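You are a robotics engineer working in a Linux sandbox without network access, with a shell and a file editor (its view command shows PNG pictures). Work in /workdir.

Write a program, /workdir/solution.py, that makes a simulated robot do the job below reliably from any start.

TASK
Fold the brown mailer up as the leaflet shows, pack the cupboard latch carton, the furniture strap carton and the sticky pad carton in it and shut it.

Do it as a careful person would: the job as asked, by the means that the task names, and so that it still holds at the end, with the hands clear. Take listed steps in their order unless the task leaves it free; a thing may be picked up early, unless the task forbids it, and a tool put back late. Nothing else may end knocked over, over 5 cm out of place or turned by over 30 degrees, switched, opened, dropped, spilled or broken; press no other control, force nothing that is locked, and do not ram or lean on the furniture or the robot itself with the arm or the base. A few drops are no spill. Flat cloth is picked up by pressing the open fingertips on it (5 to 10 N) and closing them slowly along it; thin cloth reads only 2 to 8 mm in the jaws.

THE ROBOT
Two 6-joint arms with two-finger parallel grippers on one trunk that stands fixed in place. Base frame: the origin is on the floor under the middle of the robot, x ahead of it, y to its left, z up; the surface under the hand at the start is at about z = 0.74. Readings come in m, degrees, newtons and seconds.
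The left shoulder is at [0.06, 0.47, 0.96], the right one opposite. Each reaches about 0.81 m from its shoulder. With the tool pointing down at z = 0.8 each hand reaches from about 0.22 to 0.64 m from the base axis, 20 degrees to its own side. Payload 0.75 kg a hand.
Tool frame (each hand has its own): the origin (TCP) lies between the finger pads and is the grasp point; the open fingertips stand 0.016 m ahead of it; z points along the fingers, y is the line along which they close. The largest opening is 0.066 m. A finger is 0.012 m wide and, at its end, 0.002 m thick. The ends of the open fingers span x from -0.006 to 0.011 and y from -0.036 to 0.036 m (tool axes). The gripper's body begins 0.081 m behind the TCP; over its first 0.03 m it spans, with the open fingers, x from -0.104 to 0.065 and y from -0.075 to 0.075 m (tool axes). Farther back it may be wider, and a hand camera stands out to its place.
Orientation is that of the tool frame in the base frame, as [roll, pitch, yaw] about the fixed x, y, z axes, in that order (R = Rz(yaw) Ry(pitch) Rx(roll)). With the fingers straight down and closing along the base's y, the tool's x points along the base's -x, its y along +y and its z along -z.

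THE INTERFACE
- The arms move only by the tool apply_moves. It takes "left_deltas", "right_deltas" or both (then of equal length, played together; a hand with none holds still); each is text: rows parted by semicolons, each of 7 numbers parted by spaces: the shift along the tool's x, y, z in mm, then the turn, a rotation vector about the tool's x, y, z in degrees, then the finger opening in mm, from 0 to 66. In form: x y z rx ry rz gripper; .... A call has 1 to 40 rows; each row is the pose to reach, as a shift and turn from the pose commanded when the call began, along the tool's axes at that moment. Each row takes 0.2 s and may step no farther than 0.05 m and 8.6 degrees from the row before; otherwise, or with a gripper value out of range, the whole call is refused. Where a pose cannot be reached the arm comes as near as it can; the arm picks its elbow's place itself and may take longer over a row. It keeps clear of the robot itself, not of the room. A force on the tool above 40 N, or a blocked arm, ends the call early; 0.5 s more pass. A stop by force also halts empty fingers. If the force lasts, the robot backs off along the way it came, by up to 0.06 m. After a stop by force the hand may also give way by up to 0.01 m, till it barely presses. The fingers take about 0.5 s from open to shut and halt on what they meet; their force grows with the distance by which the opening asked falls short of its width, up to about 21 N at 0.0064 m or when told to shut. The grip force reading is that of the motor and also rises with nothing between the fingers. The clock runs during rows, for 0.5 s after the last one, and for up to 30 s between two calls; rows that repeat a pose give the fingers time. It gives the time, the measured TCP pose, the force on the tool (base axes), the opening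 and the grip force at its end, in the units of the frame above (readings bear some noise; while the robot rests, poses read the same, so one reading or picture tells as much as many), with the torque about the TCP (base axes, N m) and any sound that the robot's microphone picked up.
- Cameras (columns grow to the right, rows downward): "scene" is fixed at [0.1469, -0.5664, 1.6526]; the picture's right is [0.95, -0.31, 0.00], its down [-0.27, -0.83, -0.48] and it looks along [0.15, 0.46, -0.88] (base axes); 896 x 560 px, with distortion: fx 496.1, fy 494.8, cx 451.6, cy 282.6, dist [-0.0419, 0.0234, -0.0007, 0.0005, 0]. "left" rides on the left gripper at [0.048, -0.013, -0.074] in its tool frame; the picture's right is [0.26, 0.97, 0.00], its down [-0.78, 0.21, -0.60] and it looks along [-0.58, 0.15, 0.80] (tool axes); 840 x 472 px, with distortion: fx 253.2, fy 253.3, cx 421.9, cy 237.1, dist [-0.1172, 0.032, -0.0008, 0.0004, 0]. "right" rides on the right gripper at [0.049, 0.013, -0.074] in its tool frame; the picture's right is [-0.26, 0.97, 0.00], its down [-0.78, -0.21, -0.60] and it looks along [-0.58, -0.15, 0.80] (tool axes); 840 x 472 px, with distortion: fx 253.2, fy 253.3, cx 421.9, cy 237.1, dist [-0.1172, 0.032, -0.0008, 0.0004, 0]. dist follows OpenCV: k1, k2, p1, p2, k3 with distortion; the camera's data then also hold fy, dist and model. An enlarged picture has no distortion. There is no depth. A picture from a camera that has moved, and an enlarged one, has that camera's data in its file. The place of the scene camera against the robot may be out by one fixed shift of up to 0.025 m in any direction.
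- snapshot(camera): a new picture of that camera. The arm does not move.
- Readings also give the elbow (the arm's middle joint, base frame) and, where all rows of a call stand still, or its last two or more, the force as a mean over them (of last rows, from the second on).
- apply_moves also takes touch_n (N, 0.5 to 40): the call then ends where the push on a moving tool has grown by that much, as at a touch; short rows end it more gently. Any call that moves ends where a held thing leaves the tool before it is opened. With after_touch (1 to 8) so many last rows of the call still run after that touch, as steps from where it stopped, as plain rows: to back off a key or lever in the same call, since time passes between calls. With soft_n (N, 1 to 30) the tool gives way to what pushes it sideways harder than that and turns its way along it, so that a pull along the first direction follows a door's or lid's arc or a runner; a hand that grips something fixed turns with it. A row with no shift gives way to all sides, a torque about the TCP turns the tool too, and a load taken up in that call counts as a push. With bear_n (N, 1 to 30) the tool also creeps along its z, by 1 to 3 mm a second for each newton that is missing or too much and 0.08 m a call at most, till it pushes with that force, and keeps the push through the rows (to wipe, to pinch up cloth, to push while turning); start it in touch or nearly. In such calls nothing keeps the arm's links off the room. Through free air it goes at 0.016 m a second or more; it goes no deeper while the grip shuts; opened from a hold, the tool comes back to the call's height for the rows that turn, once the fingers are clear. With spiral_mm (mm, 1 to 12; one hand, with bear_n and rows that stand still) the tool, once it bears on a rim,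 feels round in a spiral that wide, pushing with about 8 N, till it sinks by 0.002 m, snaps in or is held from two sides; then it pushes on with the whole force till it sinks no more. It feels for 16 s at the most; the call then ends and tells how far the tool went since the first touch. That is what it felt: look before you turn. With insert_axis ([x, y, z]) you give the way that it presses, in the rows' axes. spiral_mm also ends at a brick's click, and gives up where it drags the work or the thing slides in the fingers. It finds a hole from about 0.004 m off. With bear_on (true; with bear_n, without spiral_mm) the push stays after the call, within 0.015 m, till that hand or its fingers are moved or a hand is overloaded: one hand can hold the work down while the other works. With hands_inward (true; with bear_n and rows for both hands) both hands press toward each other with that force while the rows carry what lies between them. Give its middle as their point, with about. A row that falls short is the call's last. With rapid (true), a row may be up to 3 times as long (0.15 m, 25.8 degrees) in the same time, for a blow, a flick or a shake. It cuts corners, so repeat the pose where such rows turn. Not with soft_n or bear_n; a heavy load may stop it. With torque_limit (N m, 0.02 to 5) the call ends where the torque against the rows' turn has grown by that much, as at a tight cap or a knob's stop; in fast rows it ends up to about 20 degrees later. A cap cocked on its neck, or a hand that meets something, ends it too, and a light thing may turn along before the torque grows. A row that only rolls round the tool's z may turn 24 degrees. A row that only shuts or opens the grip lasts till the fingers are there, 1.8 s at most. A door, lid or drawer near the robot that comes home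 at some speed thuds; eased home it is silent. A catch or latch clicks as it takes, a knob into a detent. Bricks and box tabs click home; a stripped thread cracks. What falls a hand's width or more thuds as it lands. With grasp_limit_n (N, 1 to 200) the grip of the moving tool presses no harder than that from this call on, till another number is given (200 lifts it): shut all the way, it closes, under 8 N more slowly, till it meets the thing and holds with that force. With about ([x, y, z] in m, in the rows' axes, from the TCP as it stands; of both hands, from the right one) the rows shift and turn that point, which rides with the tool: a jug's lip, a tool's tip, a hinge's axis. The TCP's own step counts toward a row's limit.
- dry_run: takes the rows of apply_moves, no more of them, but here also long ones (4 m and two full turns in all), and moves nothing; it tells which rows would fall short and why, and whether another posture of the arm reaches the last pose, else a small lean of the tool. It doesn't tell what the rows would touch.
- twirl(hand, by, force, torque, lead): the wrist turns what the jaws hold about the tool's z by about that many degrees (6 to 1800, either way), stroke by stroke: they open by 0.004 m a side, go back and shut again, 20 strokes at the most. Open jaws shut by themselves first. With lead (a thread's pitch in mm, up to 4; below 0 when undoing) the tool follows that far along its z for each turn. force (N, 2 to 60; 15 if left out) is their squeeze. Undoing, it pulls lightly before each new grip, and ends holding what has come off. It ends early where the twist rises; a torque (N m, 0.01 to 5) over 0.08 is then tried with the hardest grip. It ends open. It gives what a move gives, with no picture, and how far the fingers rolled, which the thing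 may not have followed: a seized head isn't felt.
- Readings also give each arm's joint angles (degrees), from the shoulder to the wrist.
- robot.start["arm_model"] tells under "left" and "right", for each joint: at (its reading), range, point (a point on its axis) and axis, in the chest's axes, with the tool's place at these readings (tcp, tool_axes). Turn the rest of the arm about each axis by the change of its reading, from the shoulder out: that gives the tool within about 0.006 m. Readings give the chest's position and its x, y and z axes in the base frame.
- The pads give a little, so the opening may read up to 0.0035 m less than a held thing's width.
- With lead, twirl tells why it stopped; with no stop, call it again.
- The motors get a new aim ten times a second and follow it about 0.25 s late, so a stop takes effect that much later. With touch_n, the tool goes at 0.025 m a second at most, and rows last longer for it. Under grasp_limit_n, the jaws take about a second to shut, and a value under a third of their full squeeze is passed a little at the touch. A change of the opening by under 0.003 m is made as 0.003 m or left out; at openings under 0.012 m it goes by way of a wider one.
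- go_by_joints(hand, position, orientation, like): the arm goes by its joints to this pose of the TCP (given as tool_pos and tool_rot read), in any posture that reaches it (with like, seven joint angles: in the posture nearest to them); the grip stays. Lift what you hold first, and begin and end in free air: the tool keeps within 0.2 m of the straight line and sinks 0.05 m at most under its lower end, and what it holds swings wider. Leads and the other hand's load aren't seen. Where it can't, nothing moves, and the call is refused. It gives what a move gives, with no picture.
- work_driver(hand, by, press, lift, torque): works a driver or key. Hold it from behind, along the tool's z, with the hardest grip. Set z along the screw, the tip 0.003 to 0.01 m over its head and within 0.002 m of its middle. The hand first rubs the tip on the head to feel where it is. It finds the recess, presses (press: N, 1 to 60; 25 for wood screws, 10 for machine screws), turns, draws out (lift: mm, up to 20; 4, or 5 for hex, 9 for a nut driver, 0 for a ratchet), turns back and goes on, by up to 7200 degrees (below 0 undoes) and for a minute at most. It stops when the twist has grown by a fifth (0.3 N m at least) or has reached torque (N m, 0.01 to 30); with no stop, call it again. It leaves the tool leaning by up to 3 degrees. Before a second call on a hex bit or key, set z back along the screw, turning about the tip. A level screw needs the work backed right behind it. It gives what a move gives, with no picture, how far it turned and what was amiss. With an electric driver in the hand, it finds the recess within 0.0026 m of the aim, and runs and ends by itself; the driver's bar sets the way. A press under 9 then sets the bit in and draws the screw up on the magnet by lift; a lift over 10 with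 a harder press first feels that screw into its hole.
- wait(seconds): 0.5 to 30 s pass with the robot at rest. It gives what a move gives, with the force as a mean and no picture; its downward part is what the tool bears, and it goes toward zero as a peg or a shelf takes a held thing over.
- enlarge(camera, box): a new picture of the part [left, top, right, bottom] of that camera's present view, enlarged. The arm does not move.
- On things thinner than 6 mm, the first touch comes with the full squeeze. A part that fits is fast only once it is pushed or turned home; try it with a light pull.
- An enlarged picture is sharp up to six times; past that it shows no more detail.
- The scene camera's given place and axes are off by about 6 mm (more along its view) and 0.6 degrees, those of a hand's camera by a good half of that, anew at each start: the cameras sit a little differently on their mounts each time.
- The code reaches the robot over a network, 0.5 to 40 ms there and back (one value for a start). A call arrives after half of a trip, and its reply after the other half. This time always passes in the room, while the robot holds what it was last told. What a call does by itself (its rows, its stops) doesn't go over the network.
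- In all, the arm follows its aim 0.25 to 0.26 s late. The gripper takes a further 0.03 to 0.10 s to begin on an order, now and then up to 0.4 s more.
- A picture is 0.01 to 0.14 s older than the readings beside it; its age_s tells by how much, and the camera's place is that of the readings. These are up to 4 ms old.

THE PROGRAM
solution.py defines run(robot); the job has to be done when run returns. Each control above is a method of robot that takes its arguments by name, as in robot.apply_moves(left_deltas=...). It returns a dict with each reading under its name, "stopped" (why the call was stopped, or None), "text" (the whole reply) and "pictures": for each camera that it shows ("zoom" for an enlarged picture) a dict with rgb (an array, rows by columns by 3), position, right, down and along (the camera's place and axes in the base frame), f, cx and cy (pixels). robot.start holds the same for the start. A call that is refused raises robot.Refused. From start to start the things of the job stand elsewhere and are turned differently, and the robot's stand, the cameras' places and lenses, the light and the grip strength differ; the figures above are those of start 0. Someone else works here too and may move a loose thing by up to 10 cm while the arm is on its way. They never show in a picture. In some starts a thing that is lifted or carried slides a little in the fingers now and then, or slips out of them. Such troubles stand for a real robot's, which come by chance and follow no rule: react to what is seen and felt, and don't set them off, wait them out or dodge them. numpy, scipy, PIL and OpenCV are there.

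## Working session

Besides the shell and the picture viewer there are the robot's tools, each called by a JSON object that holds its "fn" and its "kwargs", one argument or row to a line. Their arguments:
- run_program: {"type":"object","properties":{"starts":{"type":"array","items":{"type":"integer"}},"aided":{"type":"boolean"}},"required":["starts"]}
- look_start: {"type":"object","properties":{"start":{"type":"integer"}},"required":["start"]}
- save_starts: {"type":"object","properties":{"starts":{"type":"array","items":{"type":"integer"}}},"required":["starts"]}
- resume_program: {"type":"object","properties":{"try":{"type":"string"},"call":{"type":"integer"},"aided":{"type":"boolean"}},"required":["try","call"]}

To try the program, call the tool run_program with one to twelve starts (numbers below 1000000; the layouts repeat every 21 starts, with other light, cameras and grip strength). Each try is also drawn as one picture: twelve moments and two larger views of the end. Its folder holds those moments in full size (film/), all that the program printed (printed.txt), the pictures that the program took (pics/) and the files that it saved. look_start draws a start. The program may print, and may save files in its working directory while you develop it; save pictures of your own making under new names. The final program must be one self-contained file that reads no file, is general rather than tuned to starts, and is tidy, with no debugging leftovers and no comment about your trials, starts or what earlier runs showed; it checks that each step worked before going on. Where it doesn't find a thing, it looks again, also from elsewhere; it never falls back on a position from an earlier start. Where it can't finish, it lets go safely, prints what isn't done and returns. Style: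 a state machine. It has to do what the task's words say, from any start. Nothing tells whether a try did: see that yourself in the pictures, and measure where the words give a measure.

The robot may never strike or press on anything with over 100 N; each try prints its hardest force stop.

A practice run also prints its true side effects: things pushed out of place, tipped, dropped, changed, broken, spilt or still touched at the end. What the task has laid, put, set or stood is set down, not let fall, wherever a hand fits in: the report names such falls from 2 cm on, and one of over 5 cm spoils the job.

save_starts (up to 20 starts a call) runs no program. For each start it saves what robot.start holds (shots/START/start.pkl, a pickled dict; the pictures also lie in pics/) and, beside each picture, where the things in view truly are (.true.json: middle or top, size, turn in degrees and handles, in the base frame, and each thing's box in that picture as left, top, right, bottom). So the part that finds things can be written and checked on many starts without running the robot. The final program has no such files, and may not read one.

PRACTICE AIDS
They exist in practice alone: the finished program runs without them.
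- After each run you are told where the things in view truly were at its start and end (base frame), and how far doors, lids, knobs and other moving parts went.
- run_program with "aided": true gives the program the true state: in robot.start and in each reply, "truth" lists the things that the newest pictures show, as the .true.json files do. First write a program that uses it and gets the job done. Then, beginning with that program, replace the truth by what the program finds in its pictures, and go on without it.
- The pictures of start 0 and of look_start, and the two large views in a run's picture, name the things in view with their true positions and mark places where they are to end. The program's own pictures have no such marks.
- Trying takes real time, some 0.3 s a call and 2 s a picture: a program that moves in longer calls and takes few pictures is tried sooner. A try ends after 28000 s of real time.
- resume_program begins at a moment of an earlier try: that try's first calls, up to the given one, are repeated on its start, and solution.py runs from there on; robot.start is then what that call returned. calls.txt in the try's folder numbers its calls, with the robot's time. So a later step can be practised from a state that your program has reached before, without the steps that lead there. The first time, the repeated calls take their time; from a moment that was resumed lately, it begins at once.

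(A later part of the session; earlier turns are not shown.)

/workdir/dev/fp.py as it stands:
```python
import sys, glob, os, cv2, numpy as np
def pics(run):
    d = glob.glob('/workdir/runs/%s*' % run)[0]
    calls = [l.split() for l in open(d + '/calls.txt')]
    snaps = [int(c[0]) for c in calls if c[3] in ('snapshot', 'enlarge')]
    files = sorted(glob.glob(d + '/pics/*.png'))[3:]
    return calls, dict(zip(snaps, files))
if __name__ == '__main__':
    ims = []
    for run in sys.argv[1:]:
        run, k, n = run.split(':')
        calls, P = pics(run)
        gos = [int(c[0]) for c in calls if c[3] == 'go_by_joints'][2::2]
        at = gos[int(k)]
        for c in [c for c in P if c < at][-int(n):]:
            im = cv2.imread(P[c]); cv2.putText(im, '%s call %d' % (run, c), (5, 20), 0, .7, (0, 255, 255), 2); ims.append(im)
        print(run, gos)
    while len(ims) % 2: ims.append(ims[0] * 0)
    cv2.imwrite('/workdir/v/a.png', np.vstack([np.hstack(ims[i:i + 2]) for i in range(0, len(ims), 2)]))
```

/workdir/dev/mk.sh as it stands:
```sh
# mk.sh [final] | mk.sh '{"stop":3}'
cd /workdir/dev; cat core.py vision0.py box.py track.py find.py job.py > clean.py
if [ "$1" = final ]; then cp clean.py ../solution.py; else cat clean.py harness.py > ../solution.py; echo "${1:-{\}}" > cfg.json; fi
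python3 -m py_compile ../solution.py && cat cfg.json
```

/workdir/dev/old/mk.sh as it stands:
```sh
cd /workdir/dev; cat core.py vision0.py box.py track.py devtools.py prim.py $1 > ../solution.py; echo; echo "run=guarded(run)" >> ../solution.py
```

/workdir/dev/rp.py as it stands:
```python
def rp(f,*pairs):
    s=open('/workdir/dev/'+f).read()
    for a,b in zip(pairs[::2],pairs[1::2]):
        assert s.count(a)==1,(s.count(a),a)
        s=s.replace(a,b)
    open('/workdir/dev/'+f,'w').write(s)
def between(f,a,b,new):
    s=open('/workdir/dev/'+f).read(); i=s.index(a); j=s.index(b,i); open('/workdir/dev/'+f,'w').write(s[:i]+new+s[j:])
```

{"fn": "run_program", "kwargs": {
  "starts": [422,424,425,431,116,305]
}}

```text
start 422: the program ran to its end; ended at 121 s after 93 calls; force stops 0; side effects: none; picture: runs/082_start422/film.png
truly, at the start (base frame, m): brown mailer middle [0.323, -0.035, 0.741], turned -109.0 degrees; cupboard latch carton middle [0.394, 0.347, 0.748], turned -29.0 degrees; brown mailer inside top [0.327, -0.036, 0.743], turned -109.0 degrees; furniture strap carton middle [0.433, -0.279, 0.748], turned 149.0 degrees; sticky pad carton middle [0.417, -0.374, 0.748], turned 26.0 degrees; brown mailer right back ear middle [0.371, -0.172, 0.741], turned to 0.0 degrees (shut 90.0, open 0.0); brown mailer right wall top middle [0.27, -0.192, 0.741], turned to 0.0 degrees (shut 90.0, open 0.0); brown mailer right outer wall middle [0.282, -0.156, 0.741], turned to -0.0 degrees (shut 90.0, open 0.0); brown mailer right inner wall middle [0.258, -0.227, 0.741], turned to 0.0 degrees (shut 90.0, open 0.0); brown mailer right lid wing middle [0.459, -0.194, 0.741], turned to 0.0 degrees (shut 90.0, open 0.0); brown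 mailer back wall middle [0.409, -0.064, 0.741], turned to -0.0 degrees (shut 90.0, open 0.0); brown mailer left front ear middle [0.275, 0.103, 0.741], turned to -0.0 degrees (shut 90.0, open 0.0); brown mailer front wall middle [0.237, -0.006, 0.741], turned to 0.0 degrees (shut 90.0, open 0.0); brown mailer left outer wall middle [0.364, 0.087, 0.741], turned to -0.0 degrees (shut 90.0, open 0.0); brown mailer lid middle [0.494, -0.092, 0.741], turned to -0.0 degrees (shut 90.0, open 0.0); brown mailer right front ear middle [0.201, -0.115, 0.741], turned to -0.0 degrees (shut 90.0, open 0.0)
truly, at the end (base frame, m): brown mailer middle [0.309, -0.003, 0.742], turned -94.0 degrees; cupboard latch carton middle [0.4, 0.359, 0.748], turned 0.0 degrees; brown mailer inside top [0.313, -0.004, 0.743], turned -94.0 degrees; furniture strap carton middle [0.292, -0.36, 0.748], turned -180.0 degrees; sticky pad carton middle [0.417, -0.374, 0.748], turned 26.0 degrees; brown mailer right inner wall middle [0.293, -0.206, 0.742], turned to 0.2 degrees (shut 90.0, open 0.0); brown mailer left inner wall middle [0.324, 0.199, 0.742], turned to 0.1 degrees (shut 90.0, open 0.0); brown mailer right wall top middle [0.296, -0.169, 0.742], turned to -0.2 degrees (shut 90.0, open 0.0); brown mailer left wall top middle [0.322, 0.162, 0.742], turned to -0.1 degrees (shut 90.0, open 0.0); brown mailer right outer wall middle [0.299, -0.131, 0.742], turned to 0.0 degrees (shut 90.0, open 0.0); brown mailer left outer wall middle [0.319, 0.124, 0.742], turned to 0.0 degrees (shut 90.0, open 0.0); brown mailer left front ear middle [0.228, 0.118, 0.742], turned to 0.0 degrees (shut 90.0, open 0.0); brown mailer right back ear middle [0.389, -0.125, 0.742], turned to 0.0 degrees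 (shut 90.0, open 0.0); brown mailer right front ear middle [0.21, -0.111, 0.742], turned to 0.0 degrees (shut 90.0, open 0.0); brown mailer left back ear middle [0.407, 0.104, 0.742], turned to 0.0 degrees (shut 90.0, open 0.0); brown mailer right lid wing middle [0.48, -0.125, 0.742], turned to 0.0 degrees (shut 90.0, open 0.0)
truly, parts that move: brown mailer right back ear turns from 90 (shut) to 0 (open) degrees: 0 at the start, 0 to 0 on the way, 0 at the end; brown mailer right wall top turns from 90 (shut) to 0 (open) degrees: 0 at the start, -0.2 to 0 on the way, -0.2 at the end; brown mailer right outer wall turns from 90 (shut) to 0 (open) degrees: -0 at the start, -0 to -0 on the way, 0 at the end; brown mailer right inner wall turns from 90 (shut) to 0 (open) degrees: 0 at the start, 0 to 0.2 on the way, 0.2 at the end; brown mailer right lid wing turns from 90 (shut) to 0 (open) degrees: 0 at the start, 0 to 0 on the way, 0 at the end; brown mailer back wall turns from 90 (shut) to 0 (open) degrees: -0 at the start, -0 to -0 on the way, -0 at the end; brown mailer left front ear turns from 90 (shut) to 0 (open) degrees: -0 at the start, -0 to -0 on the way, 0 at the end; brown mailer front wall turns from 90 (shut) to 0 (open) degrees: 0 at the start, 0 to 0 on the way, 0 at the end
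INK cupboard latch carton [np.int64(13115), np.int64(13115)]
INK furniture strap carton [np.int64(8607), np.int64(8607)]
stopped before measure the arms

start 424: the program ran to its end; ended at 127 s after 95 calls; force stops 0; side effects: none; picture: runs/082_start424/film.png
truly, at the start (base frame, m): brown mailer middle [0.273, -0.112, 0.741], turned -100.0 degrees; cupboard latch carton middle [0.238, 0.341, 0.748], turned 33.0 degrees; brown mailer inside top [0.277, -0.113, 0.743], turned -100.0 degrees; furniture strap carton middle [0.366, -0.356, 0.748], turned -156.0 degrees; sticky pad carton middle [0.539, -0.358, 0.748], turned -162.0 degrees; brown mailer left outer wall middle [0.296, 0.014, 0.741], turned to -0.0 degrees (shut 90.0, open 0.0); brown mailer left wall top middle [0.303, 0.051, 0.741], turned to 0.0 degrees (shut 90.0, open 0.0); brown mailer left front ear middle [0.205, 0.017, 0.741], turned to -0.0 degrees (shut 90.0, open 0.0); brown mailer right back ear middle [0.341, -0.241, 0.741], turned to 0.0 degrees (shut 90.0, open 0.0); brown mailer left inner wall middle [0.309, 0.088, 0.741], turned to 0.0 degrees (shut 90.0, open 0.0); brown mailer left back ear middle [0.382, -0.015, 0.741], turned to 0.0 degrees (shut 90.0, open 0.0); brown mailer right lid wing middle [0.432, -0.25, 0.741], turned to 0.0 degrees (shut 90.0, open 0.0); brown mailer right inner wall middle [0.238, -0.312, 0.741], turned to 0.0 degrees (shut 90.0, open 0.0); brown mailer right wall top middle [0.244, -0.276, 0.741], turned to 0.0 degrees (shut 90.0, open 0.0); brown mailer front wall middle [0.184, -0.096, 0.741], turned to 0.0 degrees (shut 90.0, open 0.0); brown mailer right outer wall middle [0.251, -0.238, 0.741], turned to -0.0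 degrees (shut 90.0, open 0.0)
truly, at the end (base frame, m): brown mailer middle [0.302, -0.013, 0.742], turned -92.0 degrees; cupboard latch carton middle [0.292, 0.359, 0.748], turned 0.0 degrees; brown mailer inside top [0.306, -0.013, 0.743], turned -92.0 degrees; furniture strap carton middle [0.37, -0.36, 0.748], turned 179.0 degrees; sticky pad carton middle [0.539, -0.358, 0.748], turned -162.0 degrees; brown mailer left inner wall middle [0.309, 0.19, 0.742], turned to 0.1 degrees (shut 90.0, open 0.0); brown mailer right inner wall middle [0.296, -0.216, 0.742], turned to 0.1 degrees (shut 90.0, open 0.0); brown mailer left wall top middle [0.308, 0.153, 0.742], turned to -0.1 degrees (shut 90.0, open 0.0); brown mailer right wall top middle [0.297, -0.179, 0.742], turned to -0.1 degrees (shut 90.0, open 0.0); brown mailer left outer wall middle [0.307, 0.115, 0.742], turned to 0.0 degrees (shut 90.0, open 0.0); brown mailer right outer wall middle [0.298, -0.141, 0.742], turned to 0.0 degrees (shut 90.0, open 0.0); brown mailer left front ear middle [0.217, 0.105, 0.742], turned to 0.0 degrees (shut 90.0, open 0.0); brown mailer right front ear middle [0.209, -0.125, 0.742], turned to 0.0 degrees (shut 90.0, open 0.0); brown mailer right back ear middle [0.388, -0.131, 0.742], turned to 0.0 degrees (shut 90.0, open 0.0); brown mailer left back ear middle [0.396, 0.099, 0.742], turned to 0.0 degrees (shut 90.0, open 0.0); brown mailer right lid wing middle [0.479, -0.126, 0.742], turned to 0.0 degrees (shut 90.0, open 0.0)
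truly, parts that move: brown mailer left outer wall turns from 90 (shut) to 0 (open) degrees: -0 at the start, -0 to -0 on the way, 0 at the end; brown mailer left wall top turns from 90 (shut) to 0 (open) degrees: 0 at the start, -0.2 to 0 on the way, -0.1 at the end; brown mailer left front ear turns from 90 (shut) to 0 (open) degrees: -0 at the start, -0 to -0 on the way, 0 at the end; brown mailer right back ear turns from 90 (shut) to 0 (open) degrees: 0 at the start, 0 to 0 on the way, 0 at the end; brown mailer left inner wall turns from 90 (shut) to 0 (open) degrees: 0 at the start, 0 to 0.2 on the way, 0.1 at the end; brown mailer left back ear turns from 90 (shut) to 0 (open) degrees: 0 at the start, 0 to 0 on the way, 0 at the end; brown mailer right lid wing turns from 90 (shut) to 0 (open) degrees: 0 at the start, 0 to 0 on the way, 0 at the end; brown mailer right inner wall turns from 90 (shut) to 0 (open) degrees: 0 at the start, 0 to 0.1 on the way, 0.1 at the end
INK furniture strap carton [np.int64(4441), np.int64(4441)]
INK cupboard latch carton [np.int64(15850), np.int64(15850)]
stopped before measure the arms

start 425: the program ran to its end; ended at 165 s after 125 calls; force stops 0; side effects: none; picture: runs/082_start425/film.png
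truly, at the start (base frame, m): brown mailer middle [0.313, 0.041, 0.741], turned -128.0 degrees; cupboard latch carton middle [0.341, 0.345, 0.748], turned -118.0 degrees; brown mailer inside top [0.316, 0.039, 0.743], turned -128.0 degrees; furniture strap carton middle [0.294, -0.305, 0.748], turned 155.0 degrees; sticky pad carton middle [0.515, -0.247, 0.748], turned -71.0 degrees; brown mailer left outer wall middle [0.392, 0.142, 0.741], turned to -0.0 degrees (shut 90.0, open 0.0); brown mailer left wall top middle [0.416, 0.172, 0.741], turned to 0.0 degrees (shut 90.0, open 0.0); brown mailer left inner wall middle [0.439, 0.201, 0.741], turned to 0.0 degrees (shut 90.0, open 0.0); brown mailer left front ear middle [0.314, 0.187, 0.741], turned to -0.0 degrees (shut 90.0, open 0.0); brown mailer left back ear middle [0.455, 0.076, 0.741], turned to 0.0 degrees (shut 90.0, open 0.0); brown mailer right lid wing middle [0.388, -0.155, 0.741], turned to 0.0 degrees (shut 90.0, open 0.0); brown mailer front wall middle [0.242, 0.097, 0.741], turned to 0.0 degrees (shut 90.0, open 0.0); brown mailer back wall middle [0.385, -0.015, 0.741], turned to -0.0 degrees (shut 90.0, open 0.0); brown mailer right back ear middle [0.312, -0.105, 0.741], turned to 0.0 degrees (shut 90.0, open 0.0); brown mailer lid middle [0.455, -0.07, 0.741], turned to -0.0 degrees (shut 90.0, open 0.0); brown mailer left lid wing middle [0.521, 0.014, 0.741], turned to 0.0 degrees (shut 90.0, open 0.0)
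truly, at the end (base frame, m): brown mailer middle [0.29, 0.001, 0.742], turned -91.0 degrees; cupboard latch carton middle [0.344, 0.364, 0.748], turned -180.0 degrees; brown mailer inside top [0.294, 0.001, 0.743], turned -91.0 degrees; furniture strap carton middle [0.299, -0.359, 0.748], turned 180.0 degrees; sticky pad carton middle [0.515, -0.355, 0.748], turned 0.0 degrees; brown mailer right inner wall middle [0.288, -0.202, 0.742], turned to 0.2 degrees (shut 90.0, open 0.0); brown mailer left inner wall middle [0.293, 0.204, 0.742], turned to 0.1 degrees (shut 90.0, open 0.0); brown mailer right wall top middle [0.288, -0.165, 0.742], turned to -0.2 degrees (shut 90.0, open 0.0); brown mailer left wall top middle [0.293, 0.167, 0.742], turned to -0.1 degrees (shut 90.0, open 0.0); brown mailer right outer wall middle [0.289, -0.127, 0.742], turned to 0.0 degrees (shut 90.0, open 0.0); brown mailer left outer wall middle [0.292, 0.129, 0.742], turned to 0.0 degrees (shut 90.0, open 0.0); brown mailer left front ear middle [0.202, 0.117, 0.742], turned to 0.0 degrees (shut 90.0, open 0.0); brown mailer right front ear middle [0.199, -0.113, 0.742], turned to 0.0 degrees (shut 90.0, open 0.0); brown mailer right back ear middle [0.378, -0.115, 0.742], turned to 0.0 degrees (shut 90.0, open 0.0); brown mailer left back ear middle [0.382, 0.115, 0.742], turned to 0.0 degrees (shut 90.0, open 0.0); brown mailer right lid wing middle [0.469, -0.109, 0.742], turned to 0.0 degrees (shut 90.0, open 0.0)
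truly, parts that move: brown mailer left outer wall turns from 90 (shut) to 0 (open) degrees: -0 at the start, -0 to -0 on the way, 0 at the end; brown mailer left wall top turns from 90 (shut) to 0 (open) degrees: 0 at the start, -0.1 to 0 on the way, -0.1 at the end; brown mailer left inner wall turns from 90 (shut) to 0 (open) degrees: 0 at the start, 0 to 0.1 on the way, 0.1 at the end; brown mailer left front ear turns from 90 (shut) to 0 (open) degrees: -0 at the start, -0 to -0 on the way, 0 at the end; brown mailer left back ear turns from 90 (shut) to 0 (open) degrees: 0 at the start, 0 to 0 on the way, 0 at the end; brown mailer right lid wing turns from 90 (shut) to 0 (open) degrees: 0 at the start, 0 to 0 on the way, 0 at the end; brown mailer front wall turns from 90 (shut) to 0 (open) degrees: 0 at the start, 0 to 0 on the way, 0 at the end; brown mailer back wall turns from 90 (shut) to 0 (open) degrees: -0 at the start, -0 to -0 on the way, -0 at the end
INK cupboard latch carton [np.int64(10970), np.int64(10970)]
INK furniture strap carton [np.int64(5974), np.int64(5974)]
INK sticky pad carton [np.int64(6360), np.int64(6360)]
stopped before measure the arms

start 431: the program ran to its end; ended at 140 s after 108 calls; force stops 0; side effects: none; picture: runs/082_start431/film.png
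truly, at the start (base frame, m): brown mailer middle [0.251, 0.015, 0.741], turned -69.0 degrees; cupboard latch carton middle [0.46, 0.358, 0.748], turned 158.0 degrees; brown mailer inside top [0.255, 0.017, 0.743], turned -69.0 degrees; furniture strap carton middle [0.441, -0.231, 0.748], turned 2.0 degrees; sticky pad carton middle [0.332, -0.33, 0.748], turned 31.0 degrees; brown mailer left back ear middle [0.295, 0.155, 0.741], turned to 0.0 degrees (shut 90.0, open 0.0); brown mailer left lid wing middle [0.382, 0.18, 0.741], turned to 0.0 degrees (shut 90.0, open 0.0); brown mailer back wall middle [0.337, 0.048, 0.741], turned to -0.0 degrees (shut 90.0, open 0.0); brown mailer lid middle [0.42, 0.079, 0.741], turned to -0.0 degrees (shut 90.0, open 0.0); brown mailer left outer wall middle [0.206, 0.135, 0.741], turned to -0.0 degrees (shut 90.0, open 0.0); brown mailer left wall top middle [0.193, 0.171, 0.741], turned to 0.0 degrees (shut 90.0, open 0.0); brown mailer tuck flap middle [0.5, 0.109, 0.741], turned to -0.0 degrees (shut 90.0, open 0.0); brown mailer left inner wall middle [0.18, 0.205, 0.741], turned to 0.0 degrees (shut 90.0, open 0.0); brown mailer right back ear middle [0.376, -0.061, 0.741], turned to 0.0 degrees (shut 90.0, open 0.0); brown mailer right lid wing middle [0.458, -0.022, 0.741], turned to 0.0 degrees (shut 90.0, open 0.0); brown mailer front wall middle [0.166, -0.017, 0.741], turned to 0.0 degrees (shut 90.0, open 0.0)
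truly, at the end (base frame, m): brown mailer middle [0.301, 0.004, 0.742], turned -88.0 degrees; cupboard latch carton middle [0.462, 0.364, 0.748], turned -180.0 degrees; brown mailer inside top [0.305, 0.005, 0.743], turned -88.0 degrees; furniture strap carton middle [0.448, -0.354, 0.748], turned 0.0 degrees; sticky pad carton middle [0.33, -0.355, 0.748], turned 0.0 degrees; brown mailer left inner wall middle [0.293, 0.207, 0.742], turned to 0.0 degrees (shut 90.0, open 0.0); brown mailer right inner wall middle [0.31, -0.199, 0.742], turned to 0.1 degrees (shut 90.0, open 0.0); brown mailer left wall top middle [0.295, 0.17, 0.742], turned to 0.0 degrees (shut 90.0, open 0.0); brown mailer right wall top middle [0.308, -0.161, 0.742], turned to -0.1 degrees (shut 90.0, open 0.0); brown mailer left outer wall middle [0.296, 0.132, 0.742], turned to 0.0 degrees (shut 90.0, open 0.0); brown mailer right outer wall middle [0.307, -0.124, 0.742], turned to 0.0 degrees (shut 90.0, open 0.0); brown mailer right front ear middle [0.217, -0.114, 0.742], turned to 0.0 degrees (shut 90.0, open 0.0); brown mailer left front ear middle [0.207, 0.116, 0.742], turned to 0.0 degrees (shut 90.0, open 0.0); brown mailer left back ear middle [0.386, 0.123, 0.742], turned to 0.0 degrees (shut 90.0, open 0.0); brown mailer right back ear middle [0.396, -0.107, 0.742], turned to 0.0 degrees (shut 90.0, open 0.0); brown mailer left lid wing middle [0.477, 0.119, 0.742], turned to 0.0 degrees (shut 90.0, open 0.0)
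truly, parts that move: brown mailer left back ear turns from 90 (shut) to 0 (open) degrees: 0 at the start, 0 to 0 on the way, 0 at the end; brown mailer left lid wing turns from 90 (shut) to 0 (open) degrees: 0 at the start, 0 to 0 on the way, 0 at the end; brown mailer back wall turns from 90 (shut) to 0 (open) degrees: -0 at the start, -0 to -0 on the way, -0 at the end; brown mailer lid turns from 90 (shut) to 0 (open) degrees: -0 at the start, -0 to -0 on the way, 0 at the end; brown mailer left outer wall turns from 90 (shut) to 0 (open) degrees: -0 at the start, -0 to -0 on the way, 0 at the end; brown mailer left wall top turns from 90 (shut) to 0 (open) degrees: 0 at the start, 0 to 0 on the way, 0 at the end; brown mailer tuck flap turns from 90 (shut) to 0 (open) degrees: -0 at the start, -0 to -0 on the way, 0 at the end; brown mailer left inner wall turns from 90 (shut) to 0 (open) degrees: 0 at the start, 0 to 0 on the way, 0 at the end
INK cupboard latch carton [np.int64(10472), np.int64(10472)]
INK sticky pad carton [np.int64(5749), np.int64(5749)]
INK furniture strap carton [np.int64(9103), np.int64(9103)]
stopped before measure the arms

start 116: the program ran to its end; ended at 152 s after 120 calls; force stops 0; side effects: none; picture: runs/082_start116/film.png
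truly, at the start (base frame, m): brown mailer middle [0.251, 0.015, 0.741], turned -69.0 degrees; cupboard latch carton middle [0.46, 0.358, 0.748], turned 158.0 degrees; brown mailer inside top [0.255, 0.017, 0.743], turned -69.0 degrees; furniture strap carton middle [0.441, -0.231, 0.748], turned 2.0 degrees; sticky pad carton middle [0.332, -0.33, 0.748], turned 31.0 degrees; brown mailer back wall middle [0.337, 0.048, 0.741], turned to -0.0 degrees (shut 90.0, open 0.0); brown mailer lid middle [0.42, 0.079, 0.741], turned to -0.0 degrees (shut 90.0, open 0.0); brown mailer left back ear middle [0.295, 0.155, 0.741], turned to 0.0 degrees (shut 90.0, open 0.0); brown mailer left lid wing middle [0.382, 0.18, 0.741], turned to 0.0 degrees (shut 90.0, open 0.0); brown mailer right inner wall middle [0.323, -0.175, 0.741], turned to 0.0 degrees (shut 90.0, open 0.0); brown mailer left outer wall middle [0.206, 0.135, 0.741], turned to -0.0 degrees (shut 90.0, open 0.0); brown mailer right wall top middle [0.31, -0.14, 0.741], turned to 0.0 degrees (shut 90.0, open 0.0); brown mailer right back ear middle [0.376, -0.061, 0.741], turned to 0.0 degrees (shut 90.0, open 0.0); brown mailer right lid wing middle [0.458, -0.022, 0.741], turned to 0.0 degrees (shut 90.0, open 0.0); brown mailer tuck flap middle [0.5, 0.109, 0.741], turned to -0.0 degrees (shut 90.0, open 0.0); brown mailer left wall top middle [0.193, 0.171, 0.741], turned to 0.0 degrees (shut 90.0, open 0.0)
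truly, at the end (base frame, m): brown mailer middle [0.298, 0.005, 0.742], turned -87.0 degrees; cupboard latch carton middle [0.459, 0.364, 0.748], turned 180.0 degrees; brown mailer inside top [0.302, 0.005, 0.743], turned -87.0 degrees; furniture strap carton middle [0.447, -0.358, 0.748], turned 0.0 degrees; sticky pad carton middle [0.328, -0.356, 0.748], turned 0.0 degrees; brown mailer left inner wall middle [0.285, 0.208, 0.742], turned to 0.0 degrees (shut 90.0, open 0.0); brown mailer right inner wall middle [0.31, -0.198, 0.742], turned to 0.1 degrees (shut 90.0, open 0.0); brown mailer left wall top middle [0.288, 0.17, 0.742], turned to 0.0 degrees (shut 90.0, open 0.0); brown mailer right wall top middle [0.308, -0.161, 0.742], turned to -0.1 degrees (shut 90.0, open 0.0); brown mailer right outer wall middle [0.306, -0.123, 0.742], turned to 0.0 degrees (shut 90.0, open 0.0); brown mailer left outer wall middle [0.29, 0.133, 0.742], turned to 0.0 degrees (shut 90.0, open 0.0); brown mailer right front ear middle [0.215, -0.115, 0.742], turned to 0.0 degrees (shut 90.0, open 0.0); brown mailer left back ear middle [0.38, 0.125, 0.742], turned to 0.0 degrees (shut 90.0, open 0.0); brown mailer left front ear middle [0.201, 0.114, 0.742], turned to 0.0 degrees (shut 90.0, open 0.0); brown mailer right back ear middle [0.394, -0.104, 0.742], turned to 0.0 degrees (shut 90.0, open 0.0); brown mailer left lid wing middle [0.471, 0.123, 0.741], turned to 0.0 degrees (shut 90.0, open 0.0)
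truly, parts that move: brown mailer back wall turns from 90 (shut) to 0 (open) degrees: -0 at the start, -0 to -0 on the way, -0 at the end; brown mailer lid turns from 90 (shut) to 0 (open) degrees: -0 at the start, -0 to -0 on the way, 0 at the end; brown mailer left back ear turns from 90 (shut) to 0 (open) degrees: 0 at the start, 0 to 0 on the way, 0 at the end; brown mailer left lid wing turns from 90 (shut) to 0 (open) degrees: 0 at the start, 0 to 0 on the way, 0 at the end; brown mailer right inner wall turns from 90 (shut) to 0 (open) degrees: 0 at the start, 0 to 0.2 on the way, 0.1 at the end; brown mailer left outer wall turns from 90 (shut) to 0 (open) degrees: -0 at the start, -0 to -0 on the way, 0 at the end; brown mailer right wall top turns from 90 (shut) to 0 (open) degrees: 0 at the start, -0.1 to 0 on the way, -0.1 at the end; brown mailer right back ear turns from 90 (shut) to 0 (open) degrees: 0 at the start, 0 to 0 on the way, 0 at the end
INK cupboard latch carton [np.int64(10545), np.int64(10545)]
INK sticky pad carton [np.int64(6405), np.int64(6405)]
INK furniture strap carton [np.int64(8011), np.int64(8011)]
stopped before measure the arms

start 305: the program ran to its end; ended at 150 s after 118 calls; force stops 0; side effects: none; picture: runs/082_start305/film.png
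truly, at the start (base frame, m): brown mailer middle [0.251, 0.015, 0.741], turned -69.0 degrees; cupboard latch carton middle [0.46, 0.358, 0.748], turned 158.0 degrees; brown mailer inside top [0.255, 0.017, 0.743], turned -69.0 degrees; furniture strap carton middle [0.441, -0.231, 0.748], turned 2.0 degrees; sticky pad carton middle [0.332, -0.33, 0.748], turned 31.0 degrees; brown mailer left lid wing middle [0.382, 0.18, 0.741], turned to 0.0 degrees (shut 90.0, open 0.0); brown mailer left back ear middle [0.295, 0.155, 0.741], turned to 0.0 degrees (shut 90.0, open 0.0); brown mailer lid middle [0.42, 0.079, 0.741], turned to -0.0 degrees (shut 90.0, open 0.0); brown mailer back wall middle [0.337, 0.048, 0.741], turned to -0.0 degrees (shut 90.0, open 0.0); brown mailer tuck flap middle [0.5, 0.109, 0.741], turned to -0.0 degrees (shut 90.0, open 0.0); brown mailer right wall top middle [0.31, -0.14, 0.741], turned to 0.0 degrees (shut 90.0, open 0.0); brown mailer left outer wall middle [0.206, 0.135, 0.741], turned to -0.0 degrees (shut 90.0, open 0.0); brown mailer right inner wall middle [0.323, -0.175, 0.741], turned to 0.0 degrees (shut 90.0, open 0.0); brown mailer right outer wall middle [0.296, -0.104, 0.741], turned to -0.0 degrees (shut 90.0, open 0.0); brown mailer left wall top middle [0.193, 0.171, 0.741], turned to 0.0 degrees (shut 90.0, open 0.0); brown mailer right back ear middle [0.376, -0.061, 0.741], turned to 0.0 degrees (shut 90.0, open 0.0)
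truly, at the end (base frame, m): brown mailer middle [0.3, 0.005, 0.742], turned -87.0 degrees; cupboard latch carton middle [0.46, 0.364, 0.748], turned 180.0 degrees; brown mailer inside top [0.304, 0.005, 0.743], turned -87.0 degrees; furniture strap carton middle [0.436, -0.358, 0.748], turned 1.0 degrees; sticky pad carton middle [0.33, -0.353, 0.748], turned 0.0 degrees; brown mailer left inner wall middle [0.291, 0.207, 0.742], turned to 0.0 degrees (shut 90.0, open 0.0); brown mailer right inner wall middle [0.309, -0.198, 0.742], turned to 0.1 degrees (shut 90.0, open 0.0); brown mailer left wall top middle [0.293, 0.17, 0.742], turned to 0.0 degrees (shut 90.0, open 0.0); brown mailer right wall top middle [0.307, -0.161, 0.742], turned to -0.1 degrees (shut 90.0, open 0.0); brown mailer left outer wall middle [0.295, 0.132, 0.742], turned to 0.0 degrees (shut 90.0, open 0.0); brown mailer right outer wall middle [0.306, -0.123, 0.742], turned to 0.0 degrees (shut 90.0, open 0.0); brown mailer right front ear middle [0.216, -0.114, 0.742], turned to 0.0 degrees (shut 90.0, open 0.0); brown mailer left front ear middle [0.206, 0.116, 0.742], turned to 0.0 degrees (shut 90.0, open 0.0); brown mailer left back ear middle [0.385, 0.124, 0.742], turned to 0.0 degrees (shut 90.0, open 0.0); brown mailer right back ear middle [0.395, -0.106, 0.742], turned to 0.0 degrees (shut 90.0, open 0.0); brown mailer left lid wing middle [0.476, 0.12, 0.742], turned to 0.0 degrees (shut 90.0, open 0.0)
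truly, parts that move: brown mailer left lid wing turns from 90 (shut) to 0 (open) degrees: 0 at the start, 0 to 0 on the way, 0 at the end; brown mailer left back ear turns from 90 (shut) to 0 (open) degrees: 0 at the start, 0 to 0 on the way, 0 at the end; brown mailer lid turns from 90 (shut) to 0 (open) degrees: -0 at the start, -0 to -0 on the way, 0 at the end; brown mailer back wall turns from 90 (shut) to 0 (open) degrees: -0 at the start, -0 to -0 on the way, -0 at the end; brown mailer tuck flap turns from 90 (shut) to 0 (open) degrees: -0 at the start, -0 to 0.1 on the way, 0.1 at the end; brown mailer right wall top turns from 90 (shut) to 0 (open) degrees: 0 at the start, -0.1 to 0 on the way, -0.1 at the end; brown mailer left outer wall turns from 90 (shut) to 0 (open) degrees: -0 at the start, -0 to -0 on the way, 0 at the end; brown mailer right inner wall turns from 90 (shut) to 0 (open) degrees: 0 at the start, 0 to 0.1 on the way, 0.1 at the end
INK cupboard latch carton [np.int64(9675), np.int64(9675)]
INK sticky pad carton [np.int64(6658), np.int64(6658)]
INK furniture strap carton [np.int64(5574), np.int64(5574)]
stopped before measure the arms
```

```bash
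cd /workdir/dev; cat > e.py <<'E'
from rp import *
rp('find.py', '''    print("INK", carton.name, counts)
''', '', "0.85 * counts[1]", "0.94 * counts[1]")
E
python3 e.py; cp final_v2.py ../solution.py; sed -n 260,375p job.py; python3 fp.py 080_start421:0:2 081_start428:0:2
```

```text
        self.go(arm, Way(at(15, max(v, 230), 140), roomy=True), Way(at(10, v, 110), 66), step=35)
        self.look_in_place()
        self.go(arm, Way(at(10, v, 100), 0, dwell=1), at(0, v, 70), at(0, v, 10), step=30)
        self.work(arm, at(0, v, CARD), step=4)
        self.bear_down(arm, 26)

    def lift_off(self, arm):
        """Takes a holding hand up out of the mailer and to its side."""
        self.work(arm, Way(arm.pose, push=(0, 0, 0)), arm.pose.shifted(20 * Z), Way(arm.pose.shifted((-8, 0, 100)), step=30))

    def press_ears(self, arm, ends):
        """Stands the fingertips on ears of the hand's side and takes them inward and down, which draws their walls upright."""
        side, walls = arm.side, [f"{end} wall" for end in ends]

        def on(share, up=0, **more):
            box = self.box.bent({wall: (1 - share) * self.box.angles[wall] + 89 * share for wall in walls})
            tips = np.array([box.panel(f"{arm.name} {end} ear")((113.5 * ENDS[end], 131 * side, CARD)) for end in ends])
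            opening = np.clip(np.linalg.norm(tips[0] - tips[-1]) + 3 * share - 1.7, 0, 66) * (len(ends) - 1)
            return Way(Pose(tips.mean(0) + up * Z, box.pose.R @ tool_axes((0, 0.3 * side, 1), -side * Y)), opening, **more)

        self.go(arm, on(0, 35), on(0, 10, dwell=2))
        self.motion.settle(arm)
        self.work(arm, on(0), Way(push=-4.5 * len(ends) * Z, dwell=1), step=3)
        if arm.pose.p[2] < arm.goal.p[2] - 6:
            raise Trouble(f"the {arm.name} hand has missed the ears")
        self.work(arm, *[on(share, dwell=1) for share in (0.25, 0.5, 0.75, 1)], step=2)

    def hold_ears(self, arm):
        """Holds the mailer down and its front and back walls upright, by both ears of the hand's side."""
        hover = self.box.pose * Pose((0, 88 * arm.side, 128), tool_axes((0, 0.3 * arm.side, 1), -arm.side * Y))
        creases = dict(seek=dict.fromkeys(WALLS, 24), loose={f"{arm.name} {end} ear": 4 for end in ENDS})
        self.go(arm, Way(hover.shifted((-15, 130 * arm.side, 20)), roomy=True), Way(hover, 66), step=35)
        self.look_in_place(**creases)
        for end in ENDS:
            if self.box.angles[f"{end} wall"] < 71:
                self.press_ears(arm, [end])
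                self.work(arm, Way(arm.pose, push=(0, 0, 0)), arm.pose.shifted(30 * Z), step=5)
                self.go(arm, Way(hover, 66))
                self.look_in_place(**creases)
        self.press_ears(arm, ENDS)
        self.bear_down(arm, 26)
        self.box.angles.update(dict.fromkeys(WALLS, 84.0))
        self.look_in_place(**creases)
        for wall in WALLS:
            self.expect(wall, 80, 97)
        lacking = 175 - sum(self.box.angles[wall] for wall in WALLS)
        if abs(lacking) > 5:
            self.work(arm, Way(arm.goal.shifted(-0.36 * lacking * Z), arm.opening - lacking, dwell=2))
        self.box.angles.update(dict.fromkeys(WALLS, 90.0))

    def hold_side(self, arm, target=None):
        """Pinches the finished side wall, takes the mailer to the target by it, and presses it on the table."""
        def at(pose, z, v=90):
            return pose * Pose((-22 - 0.35 * (z - 52), v * arm.side, z), tool_axes((-0.35, 0, 1), X))

        self.go(arm, Way(at(self.box.pose, 140, 190), roomy=True), Way(at(self.box.pose, 110), 66), step=35)
        self.look_in_place()
        self.go(arm, Way(at(self.box.pose, 100), 40), at(self.box.pose, 52))
        self.pinch(arm, Way(), "side wall", 6, 12)
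        if target:
            self.work(arm, at(target, 52), step=15)
            self.box.pose = target
        self.bear_down(arm, 22)

    def hold_top(self, arm):
        """Presses on top of a side wall from outside, clear of the lid's way."""
        def at(v, z):
            return self.box.pose * Pose((0, v * arm.side, z), tool_axes((0, 0.75 * arm.side, 1), -X))

        self.go(arm, Way(at(170, 140), roomy=True), at(115, 105), step=35)
        self.look_in_place()
        self.go(arm, Way(at(90.5, 80), 0, dwell=2))
        self.motion.settle(arm)
        self.work(arm, at(90.5, 71), step=4)
        self.bear_down(arm, 22)

    # ---- folding

    def lift_edge(self, arm, creases, u, v, top):
        """Bends up a flap that lies flat, by the friction of one fingertip on its edge, so that the edge stays off the table."""
        self.go(arm, Way(self.box.pose * Pose((u, (v - 18) * arm.side, 50), tool_axes((0, 0.15 * arm.side, 1), -X)), 50, roomy=True), step=35)
        self.look_in_place()
        base, name = self.box.pose, creases[-1]
        out = base.R @ Y * arm.side

        def at(angle, beyond, z, **more):
            edge = self.box.bent(dict.fromkeys(creases, angle / len(creases))).panel(name)((u, (v + beyond) * arm.side, z))
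            axes = base.R @ rot_x(-arm.side * (8 + angle / 3)) @ tool_axes(Z, -X)
            return Way(finger_at(edge, axes, 50, out), 50, **more)

        self.go(arm, at(0, 6, 30), at(0, 6, 10))
        self.motion.settle(arm)
        self.work(arm, at(0, 6, 0, step=3), Way(push=-5 * Z))
        self.work(arm, at(0, 0, 0, push=-6 * out - 4 * Z, step=2), Way(push=-6 * out - 2 * Z, dwell=1))
        for angle in range(10, top + 1, 10):
            self.work(arm, at(angle, 0, 1, push=-6 * (out * cos(angle) + Z * sin(angle))), step=5)
        self.work(arm, at(top, 8, 1, push=(0, 0, 0)), at(45, 30, 1))
        self.box.angles.update(dict.fromkeys(creases, 18 / len(creases)))
        self.look_in_place([arm], seek={name: 21}, loose=dict.fromkeys(creases, 5))
        if self.box.panel(name)((u, v * arm.side, 0))[2] < TABLE + 7:
            raise Trouble(f"the {name} did not come up")

    def swing_wall(self, arm, end):
        """Pinches the root of a wall's ear and swings the wall well past upright, so that it stays up."""
        box, holder, side, sign = self.box, self.other(arm), arm.side, ENDS[end]
        wall, ear, radius = f"{end} wall", f"{arm.name} {end} ear", 47

        def fork(angle, opening=0, out=9, z=CARD / 2, **more):
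            rise = np.interp(angle, SWING_STOPS, SWING_RISE[end])
            panel = box.bent({wall: angle, ear: np.interp(angle, SWING_STOPS, SWING_EAR[end])}).panel(ear)
            axes = tool_axes((sign * sin(rise), side * cos(rise), 0), -X)
            return Way(panel * Pose((sign * (56.5 + radius), side * (90 + out), z), axes), opening, **more)

        def bending(angle, inward=0):
            axes = box.bent({wall: angle}).panel(wall).R
080_start421 [155]
081_start428 [161]
```

View /workdir/v/a.png

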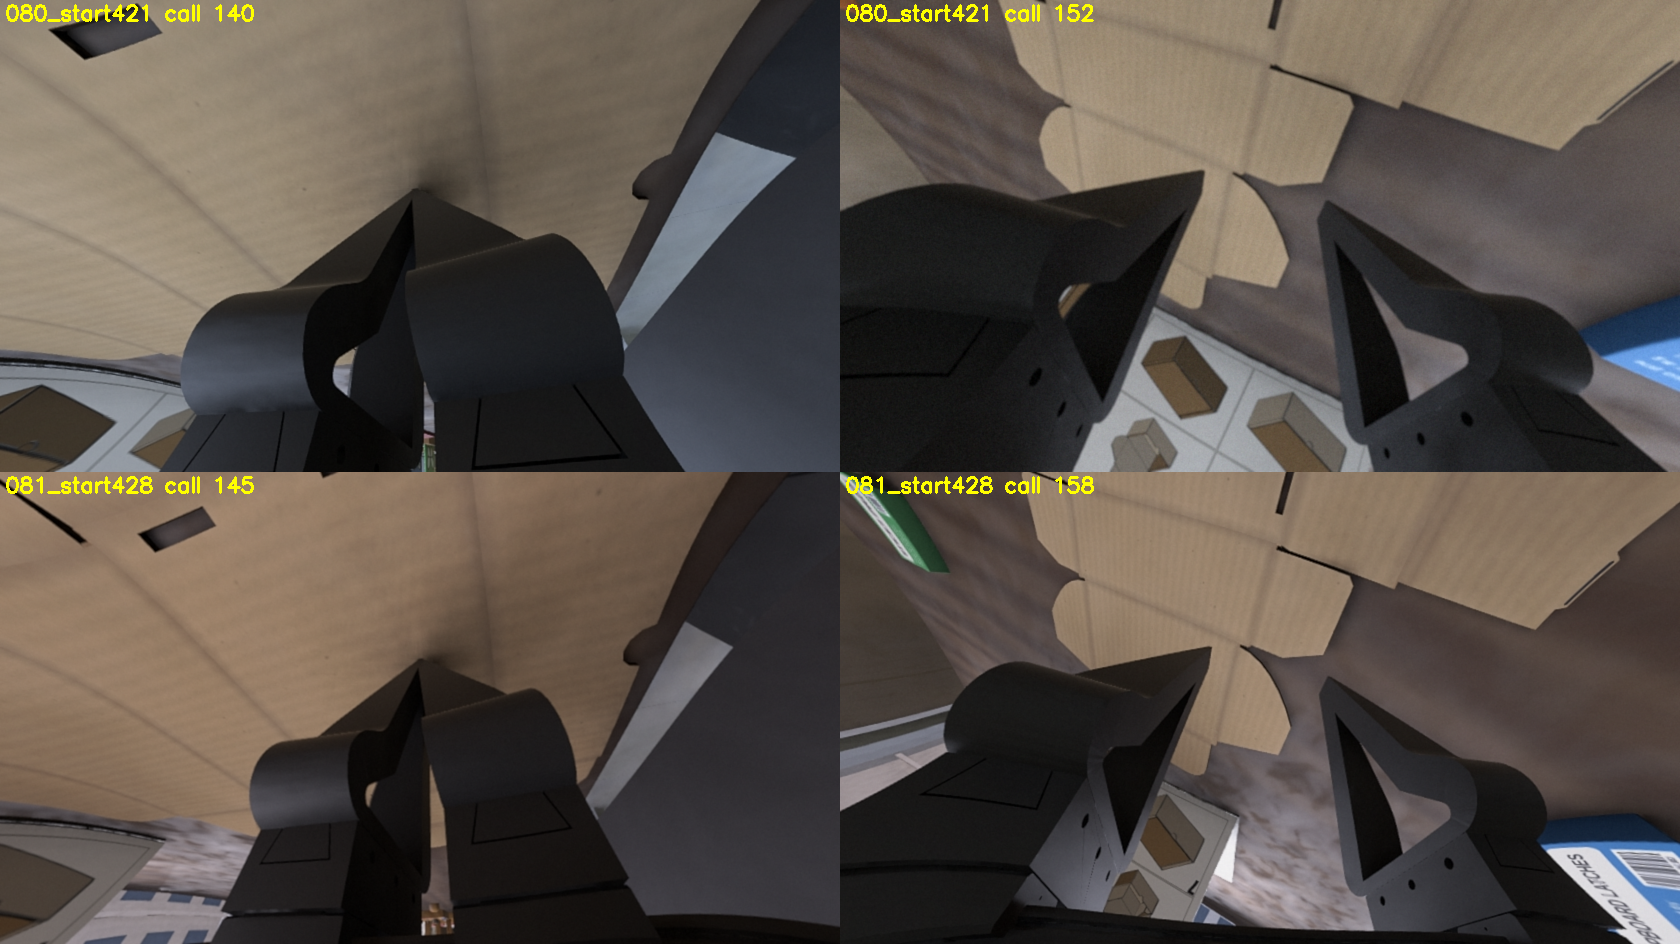

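```bash
cd /workdir/runs; for d in 06[5-9]_* 07*_* 08[01]_*; do n=$(grep -c "did not come up" $d/printed.txt); [ $n -gt 0 ] && echo "$d $(grep 'did not come up' $d/printed.txt | sed 's/.*: the //; s/ did not come up//' | tr '\n' ',') trace=$(test -f $d/trace.txt && echo y)"; done; ls -d 06[5-9]_* 07*_* 08[01]_* | wc -l; cd ../dev; sed -n 375,400p job.py; grep -n "def finger_at" -A8 *.py | grep -v "final\|clean\|t_" | head -12; grep -n "lift_edge" job.py
```

```text
070_start48 left back ear, trace=y
070_start52 left back ear, trace=y
071_start116 left back ear, trace=
071_start118 left inner wall, trace=
072_start222 left back ear, trace=
073_start116 left back ear, trace=y
079_start304 left inner wall, trace=y
080_start421 left back ear, trace=
081_start428 left back ear, trace=
67
            axes = box.bent({wall: angle}).panel(wall).R
            return axes[:, 2] * (1.8 * angle + 24) / radius - sign * inward * axes[:, 0]

        def under(beyond, below):
            panel = box.bent({ear: np.interp(start, SWING_STOPS, SWING_EAR[end])}).panel(ear)
            point = edge() + panel.R @ (0, side * beyond, -below)
            return Way(finger_at(np.maximum(point, (-np.inf, -np.inf, TABLE + 2.5)), fork(start).pose.R, 36, -panel.R[:, 2]), 36)

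        def edge():
            return box.panel(ear)((sign * (56.5 + radius), side * 141.5, 0))

        self.hold_base(holder, -30 if end == "back" else -17, 15, lean=0.15)
        if edge()[2] < TABLE + 7:
            self.lift_edge(arm, [ear], 101 * sign, 141.5, 50)
        start = max(0.0, box.angles[wall])
        self.go(arm, Way(under(45, 7).pose, 36, roomy=True), under(12, 7))
        self.motion.settle(arm, within=1.2)
        self.work(arm, under(-11, 7), fork(start, 30, 32, 15), fork(start, 14, 22, 6), fork(start, 14, 9, 6), step=7)
        self.pinch(arm, fork(start), ear)
        box.angles[wall] = 45.0
        self.work(arm, *[fork(a, push=bending(a)) for a in range(10, 91, 10) if a > start])
        self.check_pinch(arm, ear)
        box.angles[wall], radius = 90.0, np.clip(arm.pose.p[2] - TABLE - CARD / 2, 35, 50)
        if end == "back":
            holding = WALL_PLACE * box.pose.inverse() * holder.goal
            box.pose = WALL_PLACE
box.py:47:def finger_at(point, R, opening, toward):
box.py-48-    """Pose of the hand that has the inner edge of the fingertip on the side `toward` at a point."""
box.py-49-    return Pose(point - R[:, 1] * np.sign(R[:, 1] @ toward) * opening / 2, R)
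box.py-50-
box.py-51-
box.py-52-def _panels():
box.py-53-    halves = {"front ear": [(-59.6, 90), (-123.1, 90), (-121.7, 116), (-107.9, 141.5), (-63, 141.5), (-59.6, 138)],
box.py-54-              "back ear": [(59.6, 90), (59.6, 138), (63, 141.5), (107.9, 141.5), (121.7, 116), (123.1, 90)],
box.py-55-              "outer wall": [(-57.9, 93.4), (-57.9, 162.3), (57.9, 162.3), (57.9, 93.4)],
--
--
--
339:    def lift_edge(self, arm, creases, u, v, top):
388:            self.lift_edge(arm, [ear], 101 * sign, 141.5, 50)
448:            self.lift_edge(arm, [top, inner], -3, 234.8, 60)
```

```bash
cd /workdir/runs; grep -n "did not come up" 073_start116/trace.txt | head -2; n=$(grep -n "did not come up" 073_start116/trace.txt | head -1 | cut -d: -f1); sed -n "$((n-22)),$((n))p" 073_start116/trace.txt | cut -c1-230
```

```text
140:!!  the left back ear did not come up
     [-0.2  0.1  0.4  1.4  1.2  1.   0.5  0.  -0.2  0.1  0.  -0.   0.6 -0.7  0.4  0.2 -0.4  0. ]
     [ 1.  -0.2  0.  -3.2  2.3  2.6  0.6  0.   0.  -0.2 -0.1  0.  -0.6  0.7 -4.  -0.4  0.1 -0. ]
    eyes [ 50.7 -11.  -73.9] [ 49.3  14.5 -76.1]
== fold the back wall  ck03_152.pkl t198 real158
 LOOK wall:3 p47 [291.2   3.8] 2.9 816/846 816/846 | dB -8.8 -1.2 -0.1 z1 t0 lbe=-0(0) rbe=-0(0) (2s)
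  hold_base:5<swing_wall:23      #156 r tip [-41.1 -14.8 108.8] err [-1.1  0.2 -1.2] F [-3 -5  0] w66.0
 LOOK hold_base:6<swing_wall:23 p49 [291.2   4.4] 3.0 697/714 697/714 | dB -8.8 -0.6 -0.0 z1 t0 (0s)
  hold_base:7<swing_wall:23      #160 r tip [-29.  -15.5   9. ] err [ 1.  -0.5 -1. ] F [0 1 1] w0.0
  hold_base:8<swing_wall:23      #161 r tip [-29.7 -16.    2.9] err [ 0.3 -1.   0.1] F [0 0 5] w0.0
  bear_down:2<hold_base:9        #162 r tip [-29.6 -15.8   2.5] err [ 0.4 -0.8 -0.3] F [ 0  1 26] w0.0
  lift_edge:2<swing_wall:25      #163 l tip [100.4 124.3  49.1] err [-0.6  0.8 -0.9] F [-3  3  2] w50.0
 LOOK lift_edge:3<swing_wall:25 p51 [292.1   4.1] 2.9 230/242 232/242 | dB -7.9 -1.9 -0.1 z0 t0 (0s)
  lift_edge:12<swing_wall:25     #167 l tip [100.8 123.7  12.2] err [-0.2  1.  -1.2] F [-1  1  2] w50.0
  lift_edge:14<swing_wall:25     #172 l tip [101.3 122.3   3.6] err [ 0.3 -0.4  0.1] F [ 3 -1 11] w50.0
  lift_edge:15<swing_wall:25     #173 l tip [101.2 114.5   4.1] err [ 0.2 -2.2  0.6] F [-1  6  2] w50.8
  lift_edge:17<swing_wall:25     #174 l tip [101.2 114.6  14.6] err [ 0.2 -1.7 -0.3] F [ 6  1 -4] w50.8
  lift_edge:17<swing_wall:25     #175 l tip [101.  112.7  24.7] err [ 0.  -1.6 -0.2] F [ 6  0 -3] w50.8
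  lift_edge:17<swing_wall:25     #176 l tip [ 94.9 103.   35.6] err [-6.2 -8.   1.1] F [ 5 -5 -2] w50.0
  lift_edge:17<swing_wall:25     #177 l tip [93.7 99.7 42.3] err [-7.4 -6.8 -1. ] F [ 5 -5 -2] w50.0
  lift_edge:17<swing_wall:25     #178 l tip [94.4 96.3 48.5] err [-6.7 -4.4 -2.5] F [ 4 -4 -3] w50.0
  lift_edge:18<swing_wall:25     #179 l tip [102.1 125.1  69.6] err [1.  0.2 1.1] F [ 4 -4 -3] w50.0
 LOOK lift_edge:20<swing_wall:25 p52 [292.2   3.7] 2.6 202/205 203/205 | dB -7.8 -1.3 -0.4 z0 t0 lbe=6(6) (0s)
!!  the left back ear did not come up
```

```bash
cd /workdir/dev; sh mk.sh final; cp ../solution.py final_v3.py; diff final_v2.py final_v3.py; grep -n "open(\|print(\|import " ../solution.py
```

```text
{"stop": 2}
516c516
<     view.tan = np.float32(np.percentile([v.tan / np.percentile(v.tan, 97) for v in views], 75, axis=0))
---
>     view.tan = np.float32(np.max([np.minimum(v.tan / np.percentile(v.tan, 95), 1) for v in views], axis=0))
899a900,915
> def inked(view, name):
>     """The pixels that have the colour of a carton's print."""
>     _, (low, high), least = CARTONS[name]
>     hue, saturation, value = cv2.split(cv2.cvtColor(view.smooth, cv2.COLOR_RGB2HSV))
>     return (hue > low) & (hue < high) & (saturation > least) & (value > 45)
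> 
> 
> def lies_there(view, carton):
>     """Whether a carton's colour shows within its supposed outline and hardly at all around it, however much the fingers hide."""
>     ink, counts = inked(view, carton.name), []
>     for margin in (5, 20):
>         corners = view.pixels(carton.pose(CUBE * (carton.size + (2 * margin, 2 * margin, 0))))
>         counts.append(ink[cv2.fillConvexPoly(np.zeros(ink.shape, np.uint8), cv2.convexHull(np.int32(corners)), 1) > 0].sum())
>     return counts[0] > max(200, 0.94 * counts[1])
> 
> 
902,904c918
<     size, (low, high), least = CARTONS[name]
<     hue, saturation, value = cv2.split(cv2.cvtColor(view.smooth, cv2.COLOR_RGB2HSV))
<     strong = (hue > low) & (hue < high) & (saturation > least) & (value > 45)
---
>     size, strong, value = CARTONS[name][0], inked(view, name), view.smooth.max(2)
1553,1554c1567,1568
<         """Brings the open hand over a carton and looks at it from there, till it lies where the hand is aimed. Gives the grasp."""
<         for _ in range(4):
---
>         """Brings the open hand down to just over a carton, looking on the way, till it lies where the hand is aimed. Gives the grasp."""
>         for _ in range(5):
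1573c1587,1590
<                 return grasp
---
>                 self.go(arm, Way((self.cartons[name].pose * grasp.pose).shifted(22 * Z), grasp.opening, dwell=1))
>                 self.motion.settle(arm, within=1.2)
>                 if lies_there(self.view(arm), self.cartons[name]):
>                     return grasp
1578,1581c1595
<         carton = self.cartons[name]
<         pose = carton.pose * grasp.pose
<         self.go(arm, Way(pose.shifted(22 * Z), grasp.opening, dwell=1))
<         self.motion.settle(arm, within=1.2)
---
>         pose = self.cartons[name].pose * grasp.pose
1583a1598
>             self.work(arm, pose.shifted(30 * Z))
1741c1756
<                 self.measure_arms(ROUGH_SIGHTS)
---
>                 self.measure_arms(np.array(ROUGH_SIGHTS) - (0, 15 * self.failures, 0, 0, 0, 0))
1:import collections
2:import copy
3:import itertools
4:import re
6:import numpy as np
7:import cv2
8:from scipy.optimize import least_squares
9:from scipy.spatial import cKDTree
10:from scipy.spatial.transform import Rotation
894:    def footprint(self, margin=0.0):
1012:    return -max(cv2.pointPolygonTest(outline, (p[0], p[1]), True) for p in pose.inverse()(carton.footprint()))
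1192:        cartons = np.vstack([carton.footprint() for carton in self.loose_cartons()])
1629:        foot = carton.footprint()
1638:                and all(gap(spot.footprint(), other.footprint()) > 22 for other in self.loose_cartons(carton.name))]
1717:        print("not done: " + "; ".join(self.to_do) if self.to_do else "the mailer is folded, packed and shut")
1726:            print(f"{state}: {trouble}")
1743:                print(f"letting go: {trouble}")
```

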